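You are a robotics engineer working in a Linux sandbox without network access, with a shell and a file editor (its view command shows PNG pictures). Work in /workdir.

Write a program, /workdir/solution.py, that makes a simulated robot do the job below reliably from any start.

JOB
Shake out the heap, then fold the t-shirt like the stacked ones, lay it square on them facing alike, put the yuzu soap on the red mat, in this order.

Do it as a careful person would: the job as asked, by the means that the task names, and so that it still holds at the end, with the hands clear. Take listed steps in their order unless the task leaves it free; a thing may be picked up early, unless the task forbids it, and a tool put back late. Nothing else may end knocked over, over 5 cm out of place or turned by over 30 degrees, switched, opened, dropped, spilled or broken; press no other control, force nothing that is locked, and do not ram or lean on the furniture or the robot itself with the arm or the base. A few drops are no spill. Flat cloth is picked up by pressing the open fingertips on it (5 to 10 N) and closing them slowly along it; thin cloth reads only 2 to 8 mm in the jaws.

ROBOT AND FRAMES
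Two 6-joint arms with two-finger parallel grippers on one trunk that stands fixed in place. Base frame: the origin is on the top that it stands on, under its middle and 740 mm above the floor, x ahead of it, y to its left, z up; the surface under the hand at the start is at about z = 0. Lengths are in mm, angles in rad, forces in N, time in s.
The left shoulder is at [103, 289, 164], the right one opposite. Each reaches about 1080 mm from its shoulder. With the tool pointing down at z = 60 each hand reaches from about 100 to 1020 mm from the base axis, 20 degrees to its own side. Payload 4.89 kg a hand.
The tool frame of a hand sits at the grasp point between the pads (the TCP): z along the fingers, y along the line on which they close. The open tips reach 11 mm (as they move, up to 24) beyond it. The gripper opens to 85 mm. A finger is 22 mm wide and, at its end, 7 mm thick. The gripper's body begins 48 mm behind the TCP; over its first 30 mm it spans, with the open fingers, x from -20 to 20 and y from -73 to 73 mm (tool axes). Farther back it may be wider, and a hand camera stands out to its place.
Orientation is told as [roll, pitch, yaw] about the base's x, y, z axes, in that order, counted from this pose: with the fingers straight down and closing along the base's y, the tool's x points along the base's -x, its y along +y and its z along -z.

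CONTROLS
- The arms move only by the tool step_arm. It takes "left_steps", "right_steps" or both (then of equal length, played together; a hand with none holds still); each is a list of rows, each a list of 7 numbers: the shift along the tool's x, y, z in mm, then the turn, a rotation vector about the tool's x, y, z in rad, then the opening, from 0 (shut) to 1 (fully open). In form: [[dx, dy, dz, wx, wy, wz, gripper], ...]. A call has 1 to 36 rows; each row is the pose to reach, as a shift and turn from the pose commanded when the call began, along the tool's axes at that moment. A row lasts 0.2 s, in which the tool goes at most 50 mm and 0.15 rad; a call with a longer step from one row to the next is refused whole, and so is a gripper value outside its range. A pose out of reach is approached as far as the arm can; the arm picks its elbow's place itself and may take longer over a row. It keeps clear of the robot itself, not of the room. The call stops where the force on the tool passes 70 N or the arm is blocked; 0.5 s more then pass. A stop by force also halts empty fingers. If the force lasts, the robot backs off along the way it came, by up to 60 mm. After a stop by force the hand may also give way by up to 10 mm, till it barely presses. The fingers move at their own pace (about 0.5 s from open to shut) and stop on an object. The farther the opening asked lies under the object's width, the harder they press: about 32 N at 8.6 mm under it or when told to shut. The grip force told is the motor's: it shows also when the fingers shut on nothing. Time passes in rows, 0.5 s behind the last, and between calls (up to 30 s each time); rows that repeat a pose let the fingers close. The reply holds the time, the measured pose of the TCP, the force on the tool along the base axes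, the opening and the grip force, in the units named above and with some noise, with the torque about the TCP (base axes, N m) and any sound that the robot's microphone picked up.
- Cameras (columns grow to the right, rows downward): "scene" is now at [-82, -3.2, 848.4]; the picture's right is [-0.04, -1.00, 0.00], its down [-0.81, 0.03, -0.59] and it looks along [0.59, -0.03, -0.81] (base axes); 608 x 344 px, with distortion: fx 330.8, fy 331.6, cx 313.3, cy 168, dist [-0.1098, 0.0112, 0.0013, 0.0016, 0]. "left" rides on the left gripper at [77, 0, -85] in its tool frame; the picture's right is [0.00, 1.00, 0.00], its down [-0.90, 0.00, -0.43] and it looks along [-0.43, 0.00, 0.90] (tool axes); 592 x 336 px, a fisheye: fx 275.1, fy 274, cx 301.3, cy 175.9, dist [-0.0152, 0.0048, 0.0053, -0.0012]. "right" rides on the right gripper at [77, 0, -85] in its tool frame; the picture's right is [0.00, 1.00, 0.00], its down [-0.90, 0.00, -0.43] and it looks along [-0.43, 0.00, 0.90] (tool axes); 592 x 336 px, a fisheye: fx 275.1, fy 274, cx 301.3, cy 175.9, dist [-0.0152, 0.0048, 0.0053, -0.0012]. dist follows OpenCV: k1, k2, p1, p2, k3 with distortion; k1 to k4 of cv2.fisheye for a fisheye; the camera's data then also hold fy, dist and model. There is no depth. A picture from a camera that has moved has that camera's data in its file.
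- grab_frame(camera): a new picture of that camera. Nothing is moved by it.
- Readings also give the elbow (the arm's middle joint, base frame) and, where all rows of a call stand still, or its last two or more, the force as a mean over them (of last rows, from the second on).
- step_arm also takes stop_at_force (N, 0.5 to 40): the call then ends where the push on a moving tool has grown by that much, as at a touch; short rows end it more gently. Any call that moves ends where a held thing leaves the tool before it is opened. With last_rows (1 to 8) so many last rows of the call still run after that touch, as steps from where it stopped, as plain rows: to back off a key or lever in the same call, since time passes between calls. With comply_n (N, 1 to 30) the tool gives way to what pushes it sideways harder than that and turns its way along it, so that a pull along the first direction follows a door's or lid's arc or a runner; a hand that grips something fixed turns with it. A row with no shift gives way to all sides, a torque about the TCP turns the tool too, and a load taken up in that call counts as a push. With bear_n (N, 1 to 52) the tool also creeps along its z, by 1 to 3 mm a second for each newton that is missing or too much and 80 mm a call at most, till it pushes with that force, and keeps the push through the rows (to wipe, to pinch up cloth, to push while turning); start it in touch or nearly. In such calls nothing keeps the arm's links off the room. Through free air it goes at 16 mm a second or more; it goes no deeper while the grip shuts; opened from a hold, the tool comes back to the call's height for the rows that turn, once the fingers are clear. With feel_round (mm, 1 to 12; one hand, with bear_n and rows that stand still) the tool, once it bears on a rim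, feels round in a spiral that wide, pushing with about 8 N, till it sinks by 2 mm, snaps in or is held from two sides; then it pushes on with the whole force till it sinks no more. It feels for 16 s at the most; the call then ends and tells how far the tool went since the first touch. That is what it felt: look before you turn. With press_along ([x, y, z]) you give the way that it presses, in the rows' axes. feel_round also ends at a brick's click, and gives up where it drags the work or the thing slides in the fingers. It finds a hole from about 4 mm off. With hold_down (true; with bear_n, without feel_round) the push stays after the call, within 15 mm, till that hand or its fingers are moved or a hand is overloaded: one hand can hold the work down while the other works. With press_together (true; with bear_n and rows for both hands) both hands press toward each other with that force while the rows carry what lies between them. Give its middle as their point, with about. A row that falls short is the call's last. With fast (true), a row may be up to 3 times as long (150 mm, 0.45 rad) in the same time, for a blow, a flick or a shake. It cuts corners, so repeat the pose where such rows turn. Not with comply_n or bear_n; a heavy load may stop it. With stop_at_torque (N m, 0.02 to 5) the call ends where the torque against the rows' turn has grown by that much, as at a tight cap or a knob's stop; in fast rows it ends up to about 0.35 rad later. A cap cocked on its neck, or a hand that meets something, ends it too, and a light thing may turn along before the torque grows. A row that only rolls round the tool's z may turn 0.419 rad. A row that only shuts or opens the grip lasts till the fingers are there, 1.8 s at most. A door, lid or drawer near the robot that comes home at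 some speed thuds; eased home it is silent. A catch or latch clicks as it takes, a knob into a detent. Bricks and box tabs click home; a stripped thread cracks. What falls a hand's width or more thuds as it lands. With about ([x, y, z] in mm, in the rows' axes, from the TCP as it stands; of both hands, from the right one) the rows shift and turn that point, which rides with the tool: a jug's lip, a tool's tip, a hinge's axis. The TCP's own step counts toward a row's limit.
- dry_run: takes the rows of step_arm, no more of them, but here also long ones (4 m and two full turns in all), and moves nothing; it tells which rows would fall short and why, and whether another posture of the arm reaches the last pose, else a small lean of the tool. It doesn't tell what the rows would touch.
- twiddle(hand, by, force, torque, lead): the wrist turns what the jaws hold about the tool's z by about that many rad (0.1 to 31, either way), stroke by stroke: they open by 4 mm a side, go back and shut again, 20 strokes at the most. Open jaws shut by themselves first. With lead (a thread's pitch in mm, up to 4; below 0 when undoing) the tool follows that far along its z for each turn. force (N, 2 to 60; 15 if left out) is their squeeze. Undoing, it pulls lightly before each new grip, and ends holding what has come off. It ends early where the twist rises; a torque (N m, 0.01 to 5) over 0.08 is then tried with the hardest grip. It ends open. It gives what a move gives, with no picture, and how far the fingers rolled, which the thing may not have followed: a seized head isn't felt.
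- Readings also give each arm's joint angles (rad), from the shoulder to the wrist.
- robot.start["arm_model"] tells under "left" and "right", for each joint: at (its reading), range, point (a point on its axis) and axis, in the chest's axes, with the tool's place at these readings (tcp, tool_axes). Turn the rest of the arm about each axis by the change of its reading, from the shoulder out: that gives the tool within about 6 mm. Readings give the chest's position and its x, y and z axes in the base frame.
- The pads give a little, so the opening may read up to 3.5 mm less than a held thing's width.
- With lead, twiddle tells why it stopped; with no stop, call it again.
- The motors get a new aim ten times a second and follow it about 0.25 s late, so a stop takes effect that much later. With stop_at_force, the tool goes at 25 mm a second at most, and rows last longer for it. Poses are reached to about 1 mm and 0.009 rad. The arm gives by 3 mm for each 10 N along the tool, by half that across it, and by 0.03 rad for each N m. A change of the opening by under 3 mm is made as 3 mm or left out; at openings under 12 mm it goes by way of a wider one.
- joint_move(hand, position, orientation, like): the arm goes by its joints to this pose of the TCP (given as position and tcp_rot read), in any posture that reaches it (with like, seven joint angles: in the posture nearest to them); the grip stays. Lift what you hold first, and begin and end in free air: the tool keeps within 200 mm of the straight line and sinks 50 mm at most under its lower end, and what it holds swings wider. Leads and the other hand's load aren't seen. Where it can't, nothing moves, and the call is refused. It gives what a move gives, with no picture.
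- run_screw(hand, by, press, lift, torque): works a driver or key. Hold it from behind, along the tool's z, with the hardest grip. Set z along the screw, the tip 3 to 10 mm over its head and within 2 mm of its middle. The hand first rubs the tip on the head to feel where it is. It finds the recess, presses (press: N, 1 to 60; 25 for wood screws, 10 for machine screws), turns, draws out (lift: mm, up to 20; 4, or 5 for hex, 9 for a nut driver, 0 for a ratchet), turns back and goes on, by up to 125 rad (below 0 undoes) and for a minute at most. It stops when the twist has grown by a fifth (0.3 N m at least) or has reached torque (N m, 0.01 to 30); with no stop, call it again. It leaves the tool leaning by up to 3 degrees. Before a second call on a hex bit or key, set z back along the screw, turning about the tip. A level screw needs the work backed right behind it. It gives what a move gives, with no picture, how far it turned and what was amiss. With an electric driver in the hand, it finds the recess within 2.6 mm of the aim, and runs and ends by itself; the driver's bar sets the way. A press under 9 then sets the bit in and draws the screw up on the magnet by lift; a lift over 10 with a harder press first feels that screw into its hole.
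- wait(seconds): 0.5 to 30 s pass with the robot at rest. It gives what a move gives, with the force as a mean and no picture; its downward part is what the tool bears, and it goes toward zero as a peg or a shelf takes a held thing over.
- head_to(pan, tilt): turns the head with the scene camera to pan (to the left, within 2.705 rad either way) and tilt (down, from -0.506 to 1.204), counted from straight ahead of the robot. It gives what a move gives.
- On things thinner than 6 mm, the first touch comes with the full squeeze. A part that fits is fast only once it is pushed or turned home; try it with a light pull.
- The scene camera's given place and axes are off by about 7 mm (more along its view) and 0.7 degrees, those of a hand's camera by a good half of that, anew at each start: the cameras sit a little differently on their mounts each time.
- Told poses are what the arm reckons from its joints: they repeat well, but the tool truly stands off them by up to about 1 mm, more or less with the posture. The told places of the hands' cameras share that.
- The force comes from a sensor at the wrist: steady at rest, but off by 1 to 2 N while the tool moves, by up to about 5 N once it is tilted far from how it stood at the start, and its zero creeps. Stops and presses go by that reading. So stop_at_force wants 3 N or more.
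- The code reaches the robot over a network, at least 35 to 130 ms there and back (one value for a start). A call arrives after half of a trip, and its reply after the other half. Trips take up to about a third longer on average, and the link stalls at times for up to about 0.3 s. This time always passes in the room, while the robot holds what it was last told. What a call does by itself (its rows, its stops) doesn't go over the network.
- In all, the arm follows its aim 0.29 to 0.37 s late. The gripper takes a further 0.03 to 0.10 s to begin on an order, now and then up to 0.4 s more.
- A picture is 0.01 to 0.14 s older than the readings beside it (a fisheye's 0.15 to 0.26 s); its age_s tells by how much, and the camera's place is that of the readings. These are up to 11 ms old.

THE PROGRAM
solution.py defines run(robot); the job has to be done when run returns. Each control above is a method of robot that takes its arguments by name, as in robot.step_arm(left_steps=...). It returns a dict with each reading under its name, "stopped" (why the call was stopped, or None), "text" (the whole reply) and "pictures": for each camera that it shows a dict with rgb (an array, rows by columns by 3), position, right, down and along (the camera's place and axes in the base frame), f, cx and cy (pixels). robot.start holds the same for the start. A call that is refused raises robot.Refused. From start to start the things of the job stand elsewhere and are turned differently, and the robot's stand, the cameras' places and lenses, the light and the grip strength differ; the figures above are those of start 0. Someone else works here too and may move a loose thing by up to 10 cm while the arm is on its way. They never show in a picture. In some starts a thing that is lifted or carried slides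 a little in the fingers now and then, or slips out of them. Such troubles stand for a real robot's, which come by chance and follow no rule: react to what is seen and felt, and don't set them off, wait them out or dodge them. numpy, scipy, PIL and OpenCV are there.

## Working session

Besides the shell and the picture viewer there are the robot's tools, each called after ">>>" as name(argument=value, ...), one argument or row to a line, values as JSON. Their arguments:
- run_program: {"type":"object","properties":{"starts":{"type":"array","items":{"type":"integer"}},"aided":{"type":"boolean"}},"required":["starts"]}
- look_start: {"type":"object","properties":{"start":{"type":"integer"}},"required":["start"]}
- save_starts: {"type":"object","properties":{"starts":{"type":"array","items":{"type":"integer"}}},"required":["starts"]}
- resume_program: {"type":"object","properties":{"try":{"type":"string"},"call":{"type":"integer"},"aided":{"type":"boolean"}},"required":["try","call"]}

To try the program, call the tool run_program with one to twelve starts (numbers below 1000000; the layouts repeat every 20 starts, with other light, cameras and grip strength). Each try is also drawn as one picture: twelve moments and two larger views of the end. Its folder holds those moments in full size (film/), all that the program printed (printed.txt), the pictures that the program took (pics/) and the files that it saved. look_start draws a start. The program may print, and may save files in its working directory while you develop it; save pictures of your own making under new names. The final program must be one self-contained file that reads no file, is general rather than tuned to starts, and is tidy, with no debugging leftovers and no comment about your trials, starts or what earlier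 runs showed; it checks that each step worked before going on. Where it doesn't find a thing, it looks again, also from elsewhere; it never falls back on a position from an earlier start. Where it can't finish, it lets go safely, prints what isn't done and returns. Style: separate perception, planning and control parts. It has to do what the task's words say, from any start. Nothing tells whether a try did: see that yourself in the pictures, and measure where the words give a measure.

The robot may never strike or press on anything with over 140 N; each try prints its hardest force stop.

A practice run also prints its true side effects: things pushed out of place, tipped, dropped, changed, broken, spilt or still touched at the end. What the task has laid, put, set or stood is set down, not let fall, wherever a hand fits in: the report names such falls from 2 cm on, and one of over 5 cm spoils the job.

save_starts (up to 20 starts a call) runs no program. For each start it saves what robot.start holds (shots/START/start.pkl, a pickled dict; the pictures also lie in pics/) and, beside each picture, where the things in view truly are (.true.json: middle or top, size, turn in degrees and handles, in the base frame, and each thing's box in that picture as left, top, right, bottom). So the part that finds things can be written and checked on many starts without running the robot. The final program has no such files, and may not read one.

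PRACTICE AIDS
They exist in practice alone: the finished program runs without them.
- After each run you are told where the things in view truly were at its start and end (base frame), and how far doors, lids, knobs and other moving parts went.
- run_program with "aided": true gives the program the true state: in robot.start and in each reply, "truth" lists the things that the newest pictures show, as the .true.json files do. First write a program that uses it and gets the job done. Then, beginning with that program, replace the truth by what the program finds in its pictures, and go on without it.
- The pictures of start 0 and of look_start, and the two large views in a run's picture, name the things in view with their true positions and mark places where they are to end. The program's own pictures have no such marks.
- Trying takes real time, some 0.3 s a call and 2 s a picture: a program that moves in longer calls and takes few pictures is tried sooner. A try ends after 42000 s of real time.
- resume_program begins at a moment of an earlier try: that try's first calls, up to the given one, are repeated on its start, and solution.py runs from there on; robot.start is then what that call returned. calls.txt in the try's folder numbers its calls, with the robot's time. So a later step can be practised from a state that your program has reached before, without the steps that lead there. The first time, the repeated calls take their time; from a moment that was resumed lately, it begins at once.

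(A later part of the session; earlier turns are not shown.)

```bash
cd /workdir/dev; cat mock.py; cat build_exp.sh; cat kin.py caps.py mont.py ld.py
```

```text
"""cheap stand-in for the robot: ideal arms + single layer PBD cloth"""
import sys,pickle,json,time,os,numpy as np,cv2,scipy.sparse as sp
sys.path.insert(0,'/workdir/dev')
from scipy.spatial.transform import Rotation as Rot
from scipy.spatial import Delaunay
import kin,caps
from lib0 import project as proj,rpy,R0,ext
HALF=np.array([(-235,0),(-235,175),(48,175),(50,222),(140,268),(207,150),(235,60),(222,0)],float)
POLY=np.vstack([HALF,HALF[-2:0:-1]*[1,-1]])
class Refused(Exception):pass
class Cloth:
    def __init__(s):
        b=[]
        for p,q in zip(POLY,np.roll(POLY,-1,0)):
            n=max(1,int(round(np.linalg.norm(q-p)/24)));b+=[p+(q-p)*i/n for i in range(n)]
        P32=POLY.astype(np.float32)
        for i,x in enumerate(np.arange(-214,235,21)):
            for y in np.arange(-288+12*(i%2),290,24):
                if cv2.pointPolygonTest(P32,(float(x),float(y)),True)>13:b.append((x,y))
        s.uv=np.array(b);T=Delaunay(s.uv).simplices
        s.T=T=np.array([t for t in T if cv2.pointPolygonTest(P32,tuple(map(float,s.uv[t].mean(0))),True)>1])
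        E={}
        for t in T:
            for k in range(3):E.setdefault(tuple(sorted((t[k],t[(k+1)%3]))),[]).append(t[(k+2)%3])
        e=list(E);bend=[v for v in E.values() if len(v)==2]
        s.e=np.array(e+bend);s.k=np.r_[np.full(len(e),.27),np.full(len(bend),.0012)]
        m=len(s.e);s.D=sp.csr_matrix((np.r_[np.ones(m),-np.ones(m)],(np.r_[np.arange(m),np.arange(m)],np.r_[s.e[:,0],s.e[:,1]])));s.Dt=s.D.T.tocsr()
        s.L=np.linalg.norm(s.D@s.uv,axis=1);s.x=np.c_[s.uv,np.zeros(len(s.uv))];s.v=s.x*0;s.stamp=np.zeros(len(s.x));s.t=0
        s.key=[np.linalg.norm(s.uv-p,axis=1).argmin() for p in[(-235,175),(-235,-175),(140,-268),(140,268),(222,0)]]
    def step(s,dur,pins,floor):
        if not pins and np.abs(s.v).max()<4:return
        n=int(dur/0.00125);dt=dur/n;x,v=s.x,s.v;fl=floor(x);st=[x[i].copy() for i,_ in pins]
        for it in range(n):
            v[:,2]-=9810*dt;v*=1-2.5*dt;y=x+v*dt
            for _ in range(2):
                d=s.D@y;l=np.sqrt((d*d).sum(1))+1e-9;y-=s.Dt@(d*(s.k*(1-s.L/l))[:,None])
                for (i,p),a in zip(pins,st):y[i]=a+(p-a)*(it+1)/n
            pen=np.maximum(fl-y[:,2],0);y[:,2]+=np.minimum(pen,.3);sl=y[:,:2]-x[:,:2]
            y[:,:2]-=sl*np.minimum(1,.7*np.minimum(pen,.02)/(np.sqrt((sl*sl).sum(1))+1e-9))[:,None]
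            v=(y-x)/dt;x=y
        s.x,s.v=x,v;s.t+=dur;s.stamp[x[:,2]>fl+8]=s.t
class Robot:
    Refused=Refused
    def __init__(s,n,out=None,state='heap',slip=0.,miss=0.,seed=0):
        s.rng=np.random.default_rng(n+1000*seed);s.out=out;s.k=0;s.t=0;s.slip=slip;s.miss=miss;s.log=[]
        st=pickle.load(open(f'/workdir/shots/{n%20}/start.pkl','rb'));s.st=st;T={}
        for c in['scene','left','right']:
            for t in json.load(open(f'/workdir/shots/{n%20}/pics/000_{c}.true.json'))['things']:T[t['name']]=t
        s.soap=np.array(T['yuzu soap']['centre']);s.soapR=Rot.from_euler('z',T['yuzu soap']['yaw'],degrees=True).as_matrix();s.soapheld=None
        a=np.radians(T['red mat']['yaw']);s.U=np.array([[np.cos(a),np.sin(a)],[-np.sin(a),np.cos(a)]]);s.mat=np.array(T['red mat']['top'][:2])
        s.P={h:np.array(st[h+'_position']) for h in('left','right')};s.R={h:rpy(*st[h+'_tcp_rot']) for h in s.P};s.g={h:1. for h in s.P};s.hold={h:None for h in s.P}
        s.q={h:kin.ik(h,s.P[h],s.R[h],kin.q0(h))[0] for h in s.P};s.head=list(st['head pan, tilt']);s.F={h:np.zeros(3) for h in s.P}
        s.c=c=Cloth();ctr=np.array(T['blue t-shirt']['centre'][:2])
        if state=='heap':
            c.x=c.x@Rot.from_euler('z',s.rng.uniform(0,6.3)).as_matrix().T+[*ctr,0];i=np.array([s.rng.integers(len(c.x))]);p=c.x[i].copy()
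            for k in range(30):c.step(.1,[(i,p+(np.r_[ctr,650]-p)*min(1,k/15))],lambda x:0*x[:,0])
            for k in range(26):c.step(.1,[(i,np.array([[*(ctr+25*np.array([np.cos(k*.7),np.sin(k*.7)])),650-k*25]]))],lambda x:0*x[:,0])
            for k in range(8):c.step(.1,[],lambda x:0*x[:,0])
            c.x[:,:2]+=ctr-c.x[:,:2].mean(0)
        else:
            cx,cy,deg,up=state;c.x=(c.x*[1,1 if up else -1,1])@Rot.from_euler('z',deg,degrees=True).as_matrix().T+[cx,cy,0]
        c.v*=0
        s.start=s.read();s.start['arm_model']=kin.AM;s.start['pictures']={k:s.render(k) for k in('scene','left','right')}
    def rect(s,u,v,a,b):return np.array([s.mat+np.array([u+i*a/2,v+j*b/2])@s.U for i,j in[(1,1),(1,-1),(-1,-1),(-1,1)]])
    def floor(s,x):
        q=(x[:,:2]-s.mat)@s.U.T
        return np.where((abs(q[:,0]+178)<110)&(abs(q[:,1])<122),46.,0.)
    def read(s,stopped=None,note=''):
        r={'stopped':stopped,'text':note+'time_s','time_s':round(s.t,1),'pictures':{},'chest position':[0,0,164.],'head pan, tilt':s.head}
        for h in s.P:
            w=85*s.g[h]
            if s.hold[h] is not None:w=max(w,5.)
            if s.soapheld and s.soapheld[0]==h:w=37.
            q=s.q[h];r.update({h+'_position':s.P[h].tolist(),h+'_tcp_rot':Rot.from_matrix(s.R[h]@R0).as_euler('xyz').tolist(),h+'_gripper_width':w,h+'_grip_force':30. if s.g[h]<.05 else 0.,h+'_ft_force':s.F[h].tolist(),h+'_joint angles':[q[0],q[1],0,*q[2:]]})
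        K=np.round(s.c.x[s.c.key]).tolist()
        r['truth']=[{'name':'blue t-shirt','centre':s.c.x.mean(0).tolist(),'own_corners':K[:4],'neck':K[4],'lies_open':0},{'name':'yuzu soap','centre':s.soap.tolist(),'yaw':np.degrees(np.arctan2(s.soapR[1,0],s.soapR[0,0]))},{'name':'red mat','top':[*s.mat,6],'yaw':np.degrees(np.arctan2(s.U[0,1],s.U[0,0]))}]
        return r
    def tension(s):
        if any(v is None for v in s.hold.values()):return 0
        a,b=s.hold['left'][0],s.hold['right'][0]
        return max(0,np.linalg.norm(s.P['left']-s.P['right'])-np.linalg.norm(s.c.uv[a].mean(0)-s.c.uv[b].mean(0)))*.8
    def sim(s,dur):
        s.t+=dur;pins=[(v[0],s.P[h]+v[1]@s.R[h].T) for h,v in s.hold.items() if v is not None]
        s.c.step(dur,pins,s.floor)
        if s.soapheld:h,p,R=s.soapheld;s.soap=s.P[h]+s.R[h]@p;s.soapR=s.R[h]@R
    def poses(s,k):
        out={}
        for h in s.P:
            if k.get(h+'_steps'):out[h]=[(s.P[h]+s.R[h]@np.array(r[:3]),s.R[h]@Rot.from_rotvec(r[3:6]).as_matrix(),r[6]) for r in k[h+'_steps']]
        return out
    def dry_run(s,**k):
        W=s.poses(k);cur={h:(s.P[h],s.R[h]) for h in s.P};q=dict(s.q);s.t+=.1
        for i in range(len(next(iter(W.values())))):
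            n=4;new=dict(cur)
            for j in range(1,n+1):
                for h in W:
                    P,R=cur[h];new[h]=(P+(W[h][i][0]-P)*j/n,R@Rot.from_rotvec(Rot.from_matrix(R.T@W[h][i][1]).as_rotvec()*j/n).as_matrix())
                    q[h],e,a=kin.ik(h,*new[h],q[h])
                    if e>3 or a>.03:return{'text':h+' hand would fall short'}
                if caps.clear(new)<0:return{'text':'hand would fall short'}
            cur=new
        return{'text':'ok'}
    def step_arm(s,fast=False,stop_at_force=None,bear_n=None,**k):
        W=s.poses(k);n=len(next(iter(W.values())));m=3 if fast else 1;stop=None;note=''
        if not 1<=n<=36 or any(len(w)!=n for w in W.values()) or (fast and bear_n):raise Refused('rows')
        for h,w in W.items():
            last=(s.P[h],s.R[h])
            for p,R,g in w:
                if np.linalg.norm(p-last[0])>50*m or Rot.from_matrix(last[1].T@R).magnitude()>.15*m or not 0<=g<=1:raise Refused('row steps farther than a row can')
                last=(p,R)
        worst=99
        for i in range(n):
            sub=max(1,int(max(np.linalg.norm(W[h][i][0]-s.P[h]) for h in W)/5)) if stop_at_force else 1;A=dict(s.P)
            for j in range(1,sub+1):
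                for h in W:
                    p,R,g=W[h][i];p=A[h]+(p-A[h])*j/sub;low=ext(85*g)*-R[2,2]+s.floor(p[None])[0]
                    if s.soapheld and s.soapheld[0]==h:low=max(low,s.P[h][2]-s.soap[2]+12+(6 if np.linalg.norm(p[:2]-s.mat)<60 else 0))
                    if bear_n:p=np.r_[p[:2],low]
                    s.F[h]=np.array([0,0,max(0,low-p[2])*3.3])
                    if s.F[h][2]>40:s.log.append(f'PRESS {h} {s.F[h][2]:.0f} t={s.t:.0f}')
                    if stop_at_force and s.F[h][2]>0:stop='force'
                    s.q[h],e,a=kin.ik(h,p,R,s.q[h])
                    if e>4 or a>.05:s.log.append(f'SHORT {h} {np.round(p)} {e:.0f} t={s.t:.0f}');p,R=kin.fk(h,s.q[h])[:2];note='short '
                    s.P[h],s.R[h]=p,R;tip=p+R[:,2]*20
                    if g<.1<=s.g[h] and s.rng.random()>=s.miss:
                        d=(s.c.x-tip)@R;i_=np.where((abs(d[:,0])<17)&(abs(d[:,1])<20)&(abs(d[:,2])<45))[0]
                        if len(i_):s.hold[h]=(i_,((s.c.x[i_]-p)@R)*[1,.7,0]+[0,0,20])
                    if g*85<38<=s.g[h]*85 and np.linalg.norm((s.soap-p)[:2])<20 and p[2]<s.soap[2]+32:s.soapheld=(h,R.T@(s.soap-p)*[1,0,1],R.T@s.soapR)
                    if g*85>38 and s.soapheld and s.soapheld[0]==h:s.soapheld=None;s.soap[2]=12+(6 if np.linalg.norm(p[:2]-s.mat)<60 else 0)
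                    if g>.15:s.hold[h]=None
                    s.g[h]=g
                    if s.hold[h] is not None and p[2]>100 and s.rng.random()<s.slip:s.hold[h]=None;stop='a held thing left the tool';s.log.append(f'slip t={s.t:.0f}')
                f=s.tension()
                if f>0:u=(s.P['left']-s.P['right']);u/=np.linalg.norm(u);s.F['left']=-f*u;s.F['right']=f*u
                if f>25:s.log.append(f'TENSION {f:.0f} t={s.t:.0f}')
                if stop_at_force and f>stop_at_force:stop='force'
                s.sim(.2)
                if stop:break
            c=caps.clear({h:(s.P[h],s.R[h]) for h in s.P})
            if c<worst:worst=c;where={h:np.round(s.P[h]).tolist() for h in s.P}
            if stop:break
        if worst<3:s.log.append(f'CLEARANCE {worst:.0f} {where} t={s.t:.0f}')
        s.sim(.3);s.sim(.3);return s.read(stop,note)
    def wait(s,seconds):s.sim(seconds);return s.read()
    def head_to(s,pan,tilt):s.head=[pan,tilt];s.sim(1.);return s.read()
    def grab_frame(s,camera):
        s.t+=.1;return{'pictures':{camera:s.render(camera)},'truth':s.read()['truth']}
    def render(s,cam):
        c={k:v for k,v in s.st['pictures'][cam].items() if k!='rgb'}
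        if cam=='scene':
            M=Rot.from_euler('yz',[s.head[1],s.head[0]]).as_matrix();c.update(right=-M[:,1],down=-M[:,2],along=M[:,0])
        else:
            R=s.R[cam];c.update(position=s.P[cam]+R@[77,0,-85],right=R[:,1],down=R@[-.903,0,-.43],along=R@[-.43,0,.903])
        H,W=s.st['pictures'][cam]['rgb'].shape[:2];im=np.full((H,W,3),(45,14,10),np.uint8)
        def poly(P,col,n=1):
            P=np.asarray(P,float)
            if n>1:P=np.vstack([p+(q-p)*np.arange(n)[:,None]/n for p,q in zip(P,np.roll(P,-1,0))])
            uv=proj(c,P);uv=uv[uv[:,0]!=-99] if n>1 else uv
            if len(uv)>2 and (n>1 or (uv!=-99).all()):cv2.fillPoly(im,[np.round(uv*8).astype(np.int32)],col,cv2.LINE_8,3)
        z=lambda P,h:np.c_[P,np.full(len(P),h)]
        if cam=='scene' or c['position'][2]>300:
            im2=im.copy();gx,gy=np.meshgrid(np.arange(-100,770,3.),np.arange(-750,590,3.));uv=proj(c,np.dstack([gx,gy,0*gx])).reshape(-1,2).round().astype(int);ok=(uv[:,0]>=0)&(uv[:,0]<W)&(uv[:,1]>=0)&(uv[:,1]<H)
            m=np.zeros((H,W),np.uint8);m[uv[ok,1],uv[ok,0]]=1;im[cv2.morphologyEx(m,cv2.MORPH_CLOSE,np.ones((5,5)))>0]=(160,118,80)
        else:im[:]=(160,118,80)
        poly(z(s.rect(-123,0,360,310),10),(48,34,28),20);poly(z(s.rect(0,0,90,120),6),(215,62,50),10)
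        poly(z(s.rect(-178,0,215,244),42),(82,120,155),20)
        th=np.linspace(0,6.28,24);poly(z(s.mat+(np.c_[np.cos(th),np.sin(th)]*45+[-178,-35])@s.U,46),(250,240,212))
        B=np.array([[i*29,j*19,k*12] for i in(1,-1) for j in(1,-1) for k in(1,-1)])@s.soapR.T+s.soap;uv=proj(c,B)
        if (uv!=-99).all():cv2.fillConvexPoly(im,cv2.convexHull(np.round(uv*8).astype(np.int32)),(235,175,50),8,3);poly(np.array([[23,13,12],[23,-13,12],[-23,-13,12],[-23,13,12]])@s.soapR.T+s.soap,(250,240,212))
        C=s.c;X=C.x[C.T];N=np.cross(X[:,1]-X[:,0],X[:,2]-X[:,0]);N/=np.linalg.norm(N,axis=1)[:,None]+1e-9;ctr=X.mean(1)
        front=(N*(c['position']-ctr)).sum(1)>0;pr=np.linalg.norm(C.uv[C.T].mean(1)-[83,0],axis=1)<45;UV=proj(c,X)
        for i in np.argsort(np.maximum(ctr[:,2]-s.floor(ctr),8)+C.stamp[C.T].mean(1)*1e-3):
            if (UV[i]!=-99).all():cv2.fillConvexPoly(im,np.round(UV[i]*8).astype(np.int32),tuple((np.array((250,240,212) if front[i] and pr[i] else (82,120,155))*(.65+.35*abs(N[i,2]))).tolist()),8,3)
        for h in s.P:
            a=caps.aik(h,s.P[h],s.R[h])
            for k,(p,q,r) in enumerate(a['caps'] if a else []):
                if h==cam and k>5:continue
                for t in np.linspace(0,1,16):
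                    m=p+(q-p)*t;uv=proj(c,m);d=np.linalg.norm(m-c['position'])
                    if uv[0]!=-99:cv2.circle(im,tuple(uv.astype(int).tolist()),int(r/d*c['f']),(150,195,210) if k in(1,3,5) else (60,55,52),-1)
        if cam!='scene':
            for k in(1,-1):
                y=k*(s.g[cam]*42.5+3.5);e=ext(85*s.g[cam])
                uv=proj(c,s.P[cam]+np.array([[i*11,y+j*3.5,zz] for i in(1,-1) for j in(1,-1) for zz in(e,-40)])@s.R[cam].T);cv2.fillConvexPoly(im,cv2.convexHull(uv[uv[:,0]!=-99].astype(np.int32)),(55,50,45))
        im=np.clip(cv2.GaussianBlur(im,(0,0),.7)+s.rng.normal(0,2,im.shape),0,255).astype(np.uint8);c['rgb']=im
        if s.out and cam=='scene':s.k+=1;cv2.imwrite(f'{s.out}/{s.k:03d}_{cam}.png',im[...,::-1])
        return c
def go(n,file='/workdir/solution.py',**k):
    import runpy,shutil
    out=f'/workdir/dev/mockout/{n}';shutil.rmtree(out,ignore_errors=True);os.makedirs(out);os.chdir(out)
    r=Robot(n,out,**k);t=time.time()
    try:runpy.run_path(file)['run'](r)
    finally:
        r.render('scene');print('mock',n,'sim %.0f real %.0f'%(r.t,time.time()-t));print('\n'.join(r.log[:25]))
    return r
if __name__=='__main__':
    for n in sys.argv[1:]:go(int(n))
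cd /workdir
python3 - "$@" <<'P'
import pickle,sys
S=[]
for i in range(20):
    s=pickle.load(open(f'shots/{i}/start.pkl','rb'));S.append(s['left_position']+s['right_position'])
t=''.join(open('dev/src/'+f+'.py').read() for f in sys.argv[1:])
open('solution.py','w').write(t.replace('%STARTS%',str(S)))
P
import pickle,numpy as np
from scipy.spatial.transform import Rotation as Rot
S=pickle.load(open('/workdir/shots/0/start.pkl','rb'))
AM=S['arm_model']
J=[0,1,3,4,5,6]
def fk(h,q):
    m=AM[h];R=np.eye(3);t=np.array([0,0,164.]);pts=[];axs=[]
    for k,j in enumerate(J):
        p=R@np.array(m['point'][j])+t;a=R@np.array(m['axis'][j]);a/=np.linalg.norm(a)
        pts.append(p);axs.append(a)
        Q=Rot.from_rotvec(a*(q[k]-m['at'][j])).as_matrix()
        R=Q@R;t=Q@(t-p)+p
    return R@np.array(m['tcp'])+t,R@np.array(m['tool_axes']).T,np.array(pts),np.array(axs)
def q0(h): return np.array([AM[h]['at'][j] for j in J])
def ik(h,P,R,q):
    lo,hi=np.array([AM[h]['range'][j] for j in J]).T
    q=q.copy()
    for i in range(60):
        p,r,pts,axs=fk(h,q)
        e=np.r_[(P-p)/300,Rot.from_matrix(R@r.T).as_rotvec()]
        if np.linalg.norm(e)<1e-4:break
        Jm=np.vstack([np.cross(axs,p-pts).T/300,axs.T])
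        d=Jm.T@np.linalg.solve(Jm@Jm.T+1e-4*np.eye(6),e)
        q=np.clip(q+d*min(1,0.3/np.abs(d).max()),lo,hi)
    return q,np.linalg.norm(P-p),np.linalg.norm(e[3:])
def track(h,poses,verbose=True):
    q=q0(h);P,R,_,_=fk(h,q);out=[]
    for P2,R2 in poses:
        w=Rot.from_matrix(R.T@R2).as_rotvec();n=int(max(np.linalg.norm(P2-P)/50,np.linalg.norm(w)/.15))+1
        worst=0;dq=0
        for i in range(1,n+1):
            qn,ep,er=ik(h,P+(P2-P)*i/n,R@Rot.from_rotvec(w*i/n).as_matrix(),q);worst=max(worst,ep+100*er);dq=max(dq,np.abs(qn-q).max());q=qn
        P,R=P2,R2;pts=fk(h,q)[2]
        if verbose:print(h,np.round(P),'err %.1f dq %.2f'%(worst,dq),np.round(q,2),'elbow',np.round(pts[2]),'w1',np.round(pts[3]),'w2',np.round(pts[4]))
        out.append((worst,q,pts))
    return out
import numpy as np
from kin import *
BASE={'left':np.array([60,420,164.]),'right':np.array([60,-420,164.])}
def aik(h,P,R):
    """analytic link points (elbow up, standard posture) -> capsules or None"""
    B=BASE[h];w=P-242*R[:,2];d=w-B;r=np.hypot(*d[:2]);s=1 if h=='left' else -1
    if r<135:return None
    a=np.arctan2(d[1],d[0])+s*np.arcsin(127/r);f=np.array([np.cos(a),np.sin(a),0]);l=s*np.array([np.sin(a),-np.cos(a),0])
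    k=np.cross(R[:,2],l)*-s
    k=np.cross(l,R[:,2]);k/=np.linalg.norm(k)+1e-9
    if (k@f if abs(R[2,2])>.3 else k[2])<0:k=-k
    w2=w-100*k;w1=w2-127*l;e=w1-B;D=np.linalg.norm(e)
    if D>812 or D<125:return None
    x=(425**2-392**2+D*D)/(2*D);u=e/D;n=np.array([0,0,1.])*(u@f)-f*u[2]
    el=B+u*x+n*np.sqrt(425**2-x*x)
    cam=P+77*R[:,0]-85*R[:,2]
    return dict(D=D,caps=[(B-[0,0,164],B+[0,0,20],66),(B,B+150*l,62),(B+138*l,el+138*l,50),(el+150*l,el,60),(el,w1,42),(w1-15*l,w2,42),(w2-15*k,w,42),(w-15*R[:,2],P-90*R[:,2],42),(P-70*R[:,2]+45*R[:,1],P-70*R[:,2]-45*R[:,1],25),(cam,cam-15*R[:,2],25),(P-60*R[:,2],P,15)])
def segd(a,b,c,d):
    t=np.linspace(0,1,9)[:,None];p=a+t*(b-a);v=d-c;s=np.clip((p-c)@v/(v@v),0,1)[:,None]
    return np.linalg.norm(p-c-s*v,axis=1).min()
MAST=(np.array([0,0,0.]),np.array([-40,0,850.]),25)
def clear(poses):
    A={h:aik(h,*poses[h]) for h in poses}
    if any(a is None for a in A.values()):return -200
    m=min(min(800-a['D'],a['D']-135) for a in A.values())
    for a in A.values():
        for c in a['caps'][2:]: m=min(m,segd(c[0],c[1],*MAST[:2])-c[2]-MAST[2])
        for c in a['caps'][6:]:
            for d in a['caps'][:3]: m=min(m,segd(c[0],c[1],d[0],d[1])-c[2]-d[2])
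    if len(A)==2:
        for c in A['left']['caps']:
            for d in A['right']['caps']:
                m=min(m,segd(d[0],d[1],c[0],c[1])-c[2]-d[2] if np.linalg.norm(d[1]-d[0])<np.linalg.norm(c[1]-c[0]) else segd(c[0],c[1],d[0],d[1])-c[2]-d[2])
    return m
import sys,cv2,numpy as np
def mont(files,out,cols=3,scale=1.0,labels=None):
    ims=[cv2.imread(f) if isinstance(f,str) else f for f in files]
    h=max(i.shape[0] for i in ims);w=max(i.shape[1] for i in ims)
    rows=(len(ims)+cols-1)//cols
    M=np.zeros((rows*h,cols*w,3),np.uint8)
    for k,i in enumerate(ims):
        i=i.copy()
        lab=labels[k] if labels else (files[k][-32:] if isinstance(files[k],str) else str(k))
        cv2.putText(i,lab,(4,14),0,0.45,(0,255,255),1)
        M[k//cols*h:k//cols*h+i.shape[0],k%cols*w:k%cols*w+i.shape[1]]=i
    if scale!=1:M=cv2.resize(M,None,fx=scale,fy=scale,interpolation=cv2.INTER_AREA if scale<1 else cv2.INTER_CUBIC)
    cv2.imwrite(out,M)
if __name__=='__main__':
    mont(sys.argv[4:],sys.argv[1],int(sys.argv[2]),float(sys.argv[3]))
import json,cv2,numpy as np
def ld(f):
    c=json.load(open(f.replace('.png','.json')));c['rgb']=cv2.imread(f)[...,::-1].copy()
    for k in('position','right','down','along'):c[k]=np.array(c[k])
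    return c
```

```bash
cd /workdir; ls runs/004_start1 runs/004_start1/* | head -80; cat runs/004_start1/printed.txt | tail -50
```

```text
runs/004_start1/calls.txt
runs/004_start1/film.png
runs/004_start1/printed.txt
runs/004_start1/solution.py

runs/004_start1:
calls.txt
film
film.png
pics
printed.txt
solution.py

runs/004_start1/film:
00_0s.png
01_6s.png
02_6s.png
03_12s.png
04_12s.png
05_12s.png
06_12s.png
07_17s.png
08_17s.png
09_17s.png
10_17s.png
11_20s.png

runs/004_start1/pics:
000_left.json
000_left.png
000_right.json
000_right.png
000_scene.json
000_scene.png
007_scene.json
007_scene.png
010_scene.json
010_scene.png
011_right.json
011_right.png
wall 1798977800.695966
#1 step_arm t=2.2 real=2.4 stop=None l:[423.0, 112.8, 219.8] F[-0.2, 0.5, 0.9] w85.3 r:[329.4, -250.1, 60.1] F[0.1, -0.3, 0.4] w85.3
#2 step_arm t=6.1 real=37.8 stop=None l:[422.9, 113.0, 51.0] F[0.1, -1.2, 3.3] w13.5 r:[331.1, -349.9, 380.2] F[0.0, -0.3, 0.0] w51.2
#3 step_arm t=9.9 real=81.9 stop=None l:[397.5, -18.2, 679.7] F[2.6, 1.1, -0.7] w12.5 r:[331.1, -349.9, 380.2] F[0.0, -0.4, 0.0] w51.2
#4 step_arm t=11.5 real=30.8 stop=None l:[400.3, -19.5, 680.2] F[2.2, 1.5, -1.0] w12.5 r:[331.1, -349.8, 380.2] F[-0.1, -0.3, 0.1] w51.2
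#5 grab_frame t=None real=2.2 stop=None l:[400.3, -19.5, 680.2] F[2.2, 1.5, -1.0] w12.5 r:[331.1, -349.8, 380.2] F[-0.1, -0.3, 0.1] w51.2
   TRUTH {'centre': [424.0, -39.0, 626.0], 'corners': [[411.0, 33.0, 644.0], [346.0, -16.0, 609.0], [430.0, -125.0, 634.0], [500.0, -47.0, 646.0]], 'top_z': 735.0, 'own_corners': [[431.0, -81.0, 432.0], [435.0, -54.0, 555.0], [470.0, -101.0, 624.0], [454.0, -101.0, 608.0]], 'lies_open': 0.1, 'neck': [409.0, -41.0, 688.0]}
#6 step_arm t=16.8 real=112.7 stop=None l:[379.9, 399.4, 129.8] F[-0.4, 0.3, -0.1] w12.5 r:[369.7, -119.7, 329.9] F[0.2, -0.6, 0.1] w51.2
#7 grab_frame t=None real=2.5 stop=None l:[379.9, 399.4, 129.8] F[-0.4, 0.3, -0.1] w12.5 r:[369.7, -119.7, 329.9] F[0.2, -0.6, 0.1] w51.2
   TRUTH {'centre': [370.0, 397.0, 73.0], 'corners': [[442.0, 460.0, 36.0], [305.0, 432.0, 57.0], [306.0, 261.0, 10.0], [452.0, 375.0, 52.0]], 'top_z': 162.0, 'own_corners': [[306.0, 261.0, 10.0], [355.0, 380.0, 23.0], [439.0, 400.0, 5.0], [399.0, 382.0, 21.0]], 'lies_open': 0.11, 'neck': [400.0, 394.0, 115.0]}
#8 grab_frame t=None real=3.0 stop=None l:[379.9, 399.4, 129.8] F[-0.4, 0.3, -0.1] w12.5 r:[369.7, -119.7, 329.9] F[0.2, -0.6, 0.1] w51.2
   TRUTH {'centre': [370.0, 397.0, 73.0], 'corners': [[442.0, 460.0, 36.0], [305.0, 432.0, 57.0], [306.0, 261.0, 10.0], [452.0, 375.0, 52.0]], 'top_z': 162.0, 'own_corners': [[306.0, 261.0, 10.0], [355.0, 380.0, 23.0], [439.0, 400.0, 5.0], [399.0, 382.0, 21.0]], 'lies_open': 0.11, 'neck': [400.0, 394.0, 115.0]}
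tip [309.9707959  301.17857037] [0.04412709 0.99902593]
#9 step_arm t=20.1 real=80.4 stop=None l:[379.8, 399.6, 129.5] F[-0.3, 0.2, -0.1] w12.5 r:[311.8, 292.4, 80.2] F[0.4, 0.3, 0.0] w51.2
Traceback (most recent call last):
  File "solution.py", line 126, in run
    pinch(g,{'right':(p,np.clip(a,-1,1))})
    ~~~~~^^^^^^^^^^^^^^^^^^^^^^^^^^^^^^^^^
  File "solution.py", line 97, in pinch
    g.play({h:[(V(p[0]+0.3*(i%2),p[1],ext(x)-press),rpy(0,0,a),x/85) for i,x in enumerate(list(ws)+[0])] for h,(p,a) in spots.items()})
    ~~~~~~^^^^^^^^^^^^^^^^^^^^^^^^^^^^^^^^^^^^^^^^^^^^^^^^^^^^^^^^^^^^^^^^^^^^^^^^^^^^^^^^^^^^^^^^^^^^^^^^^^^^^^^^^^^^^^^^^^^^^^^^^^^^^
  File "solution.py", line 33, in play
    r=s.call('step_arm',**args,**k)
  File "solution.py", line 20, in call
    t=time.time(); r=getattr(s.robot,name)(**k); s.n+=1
                     ~~~~~~~~~~~~~~~~~~~~~^^^^^
Refused: row 1 steps farther than a row can; nothing moved
```

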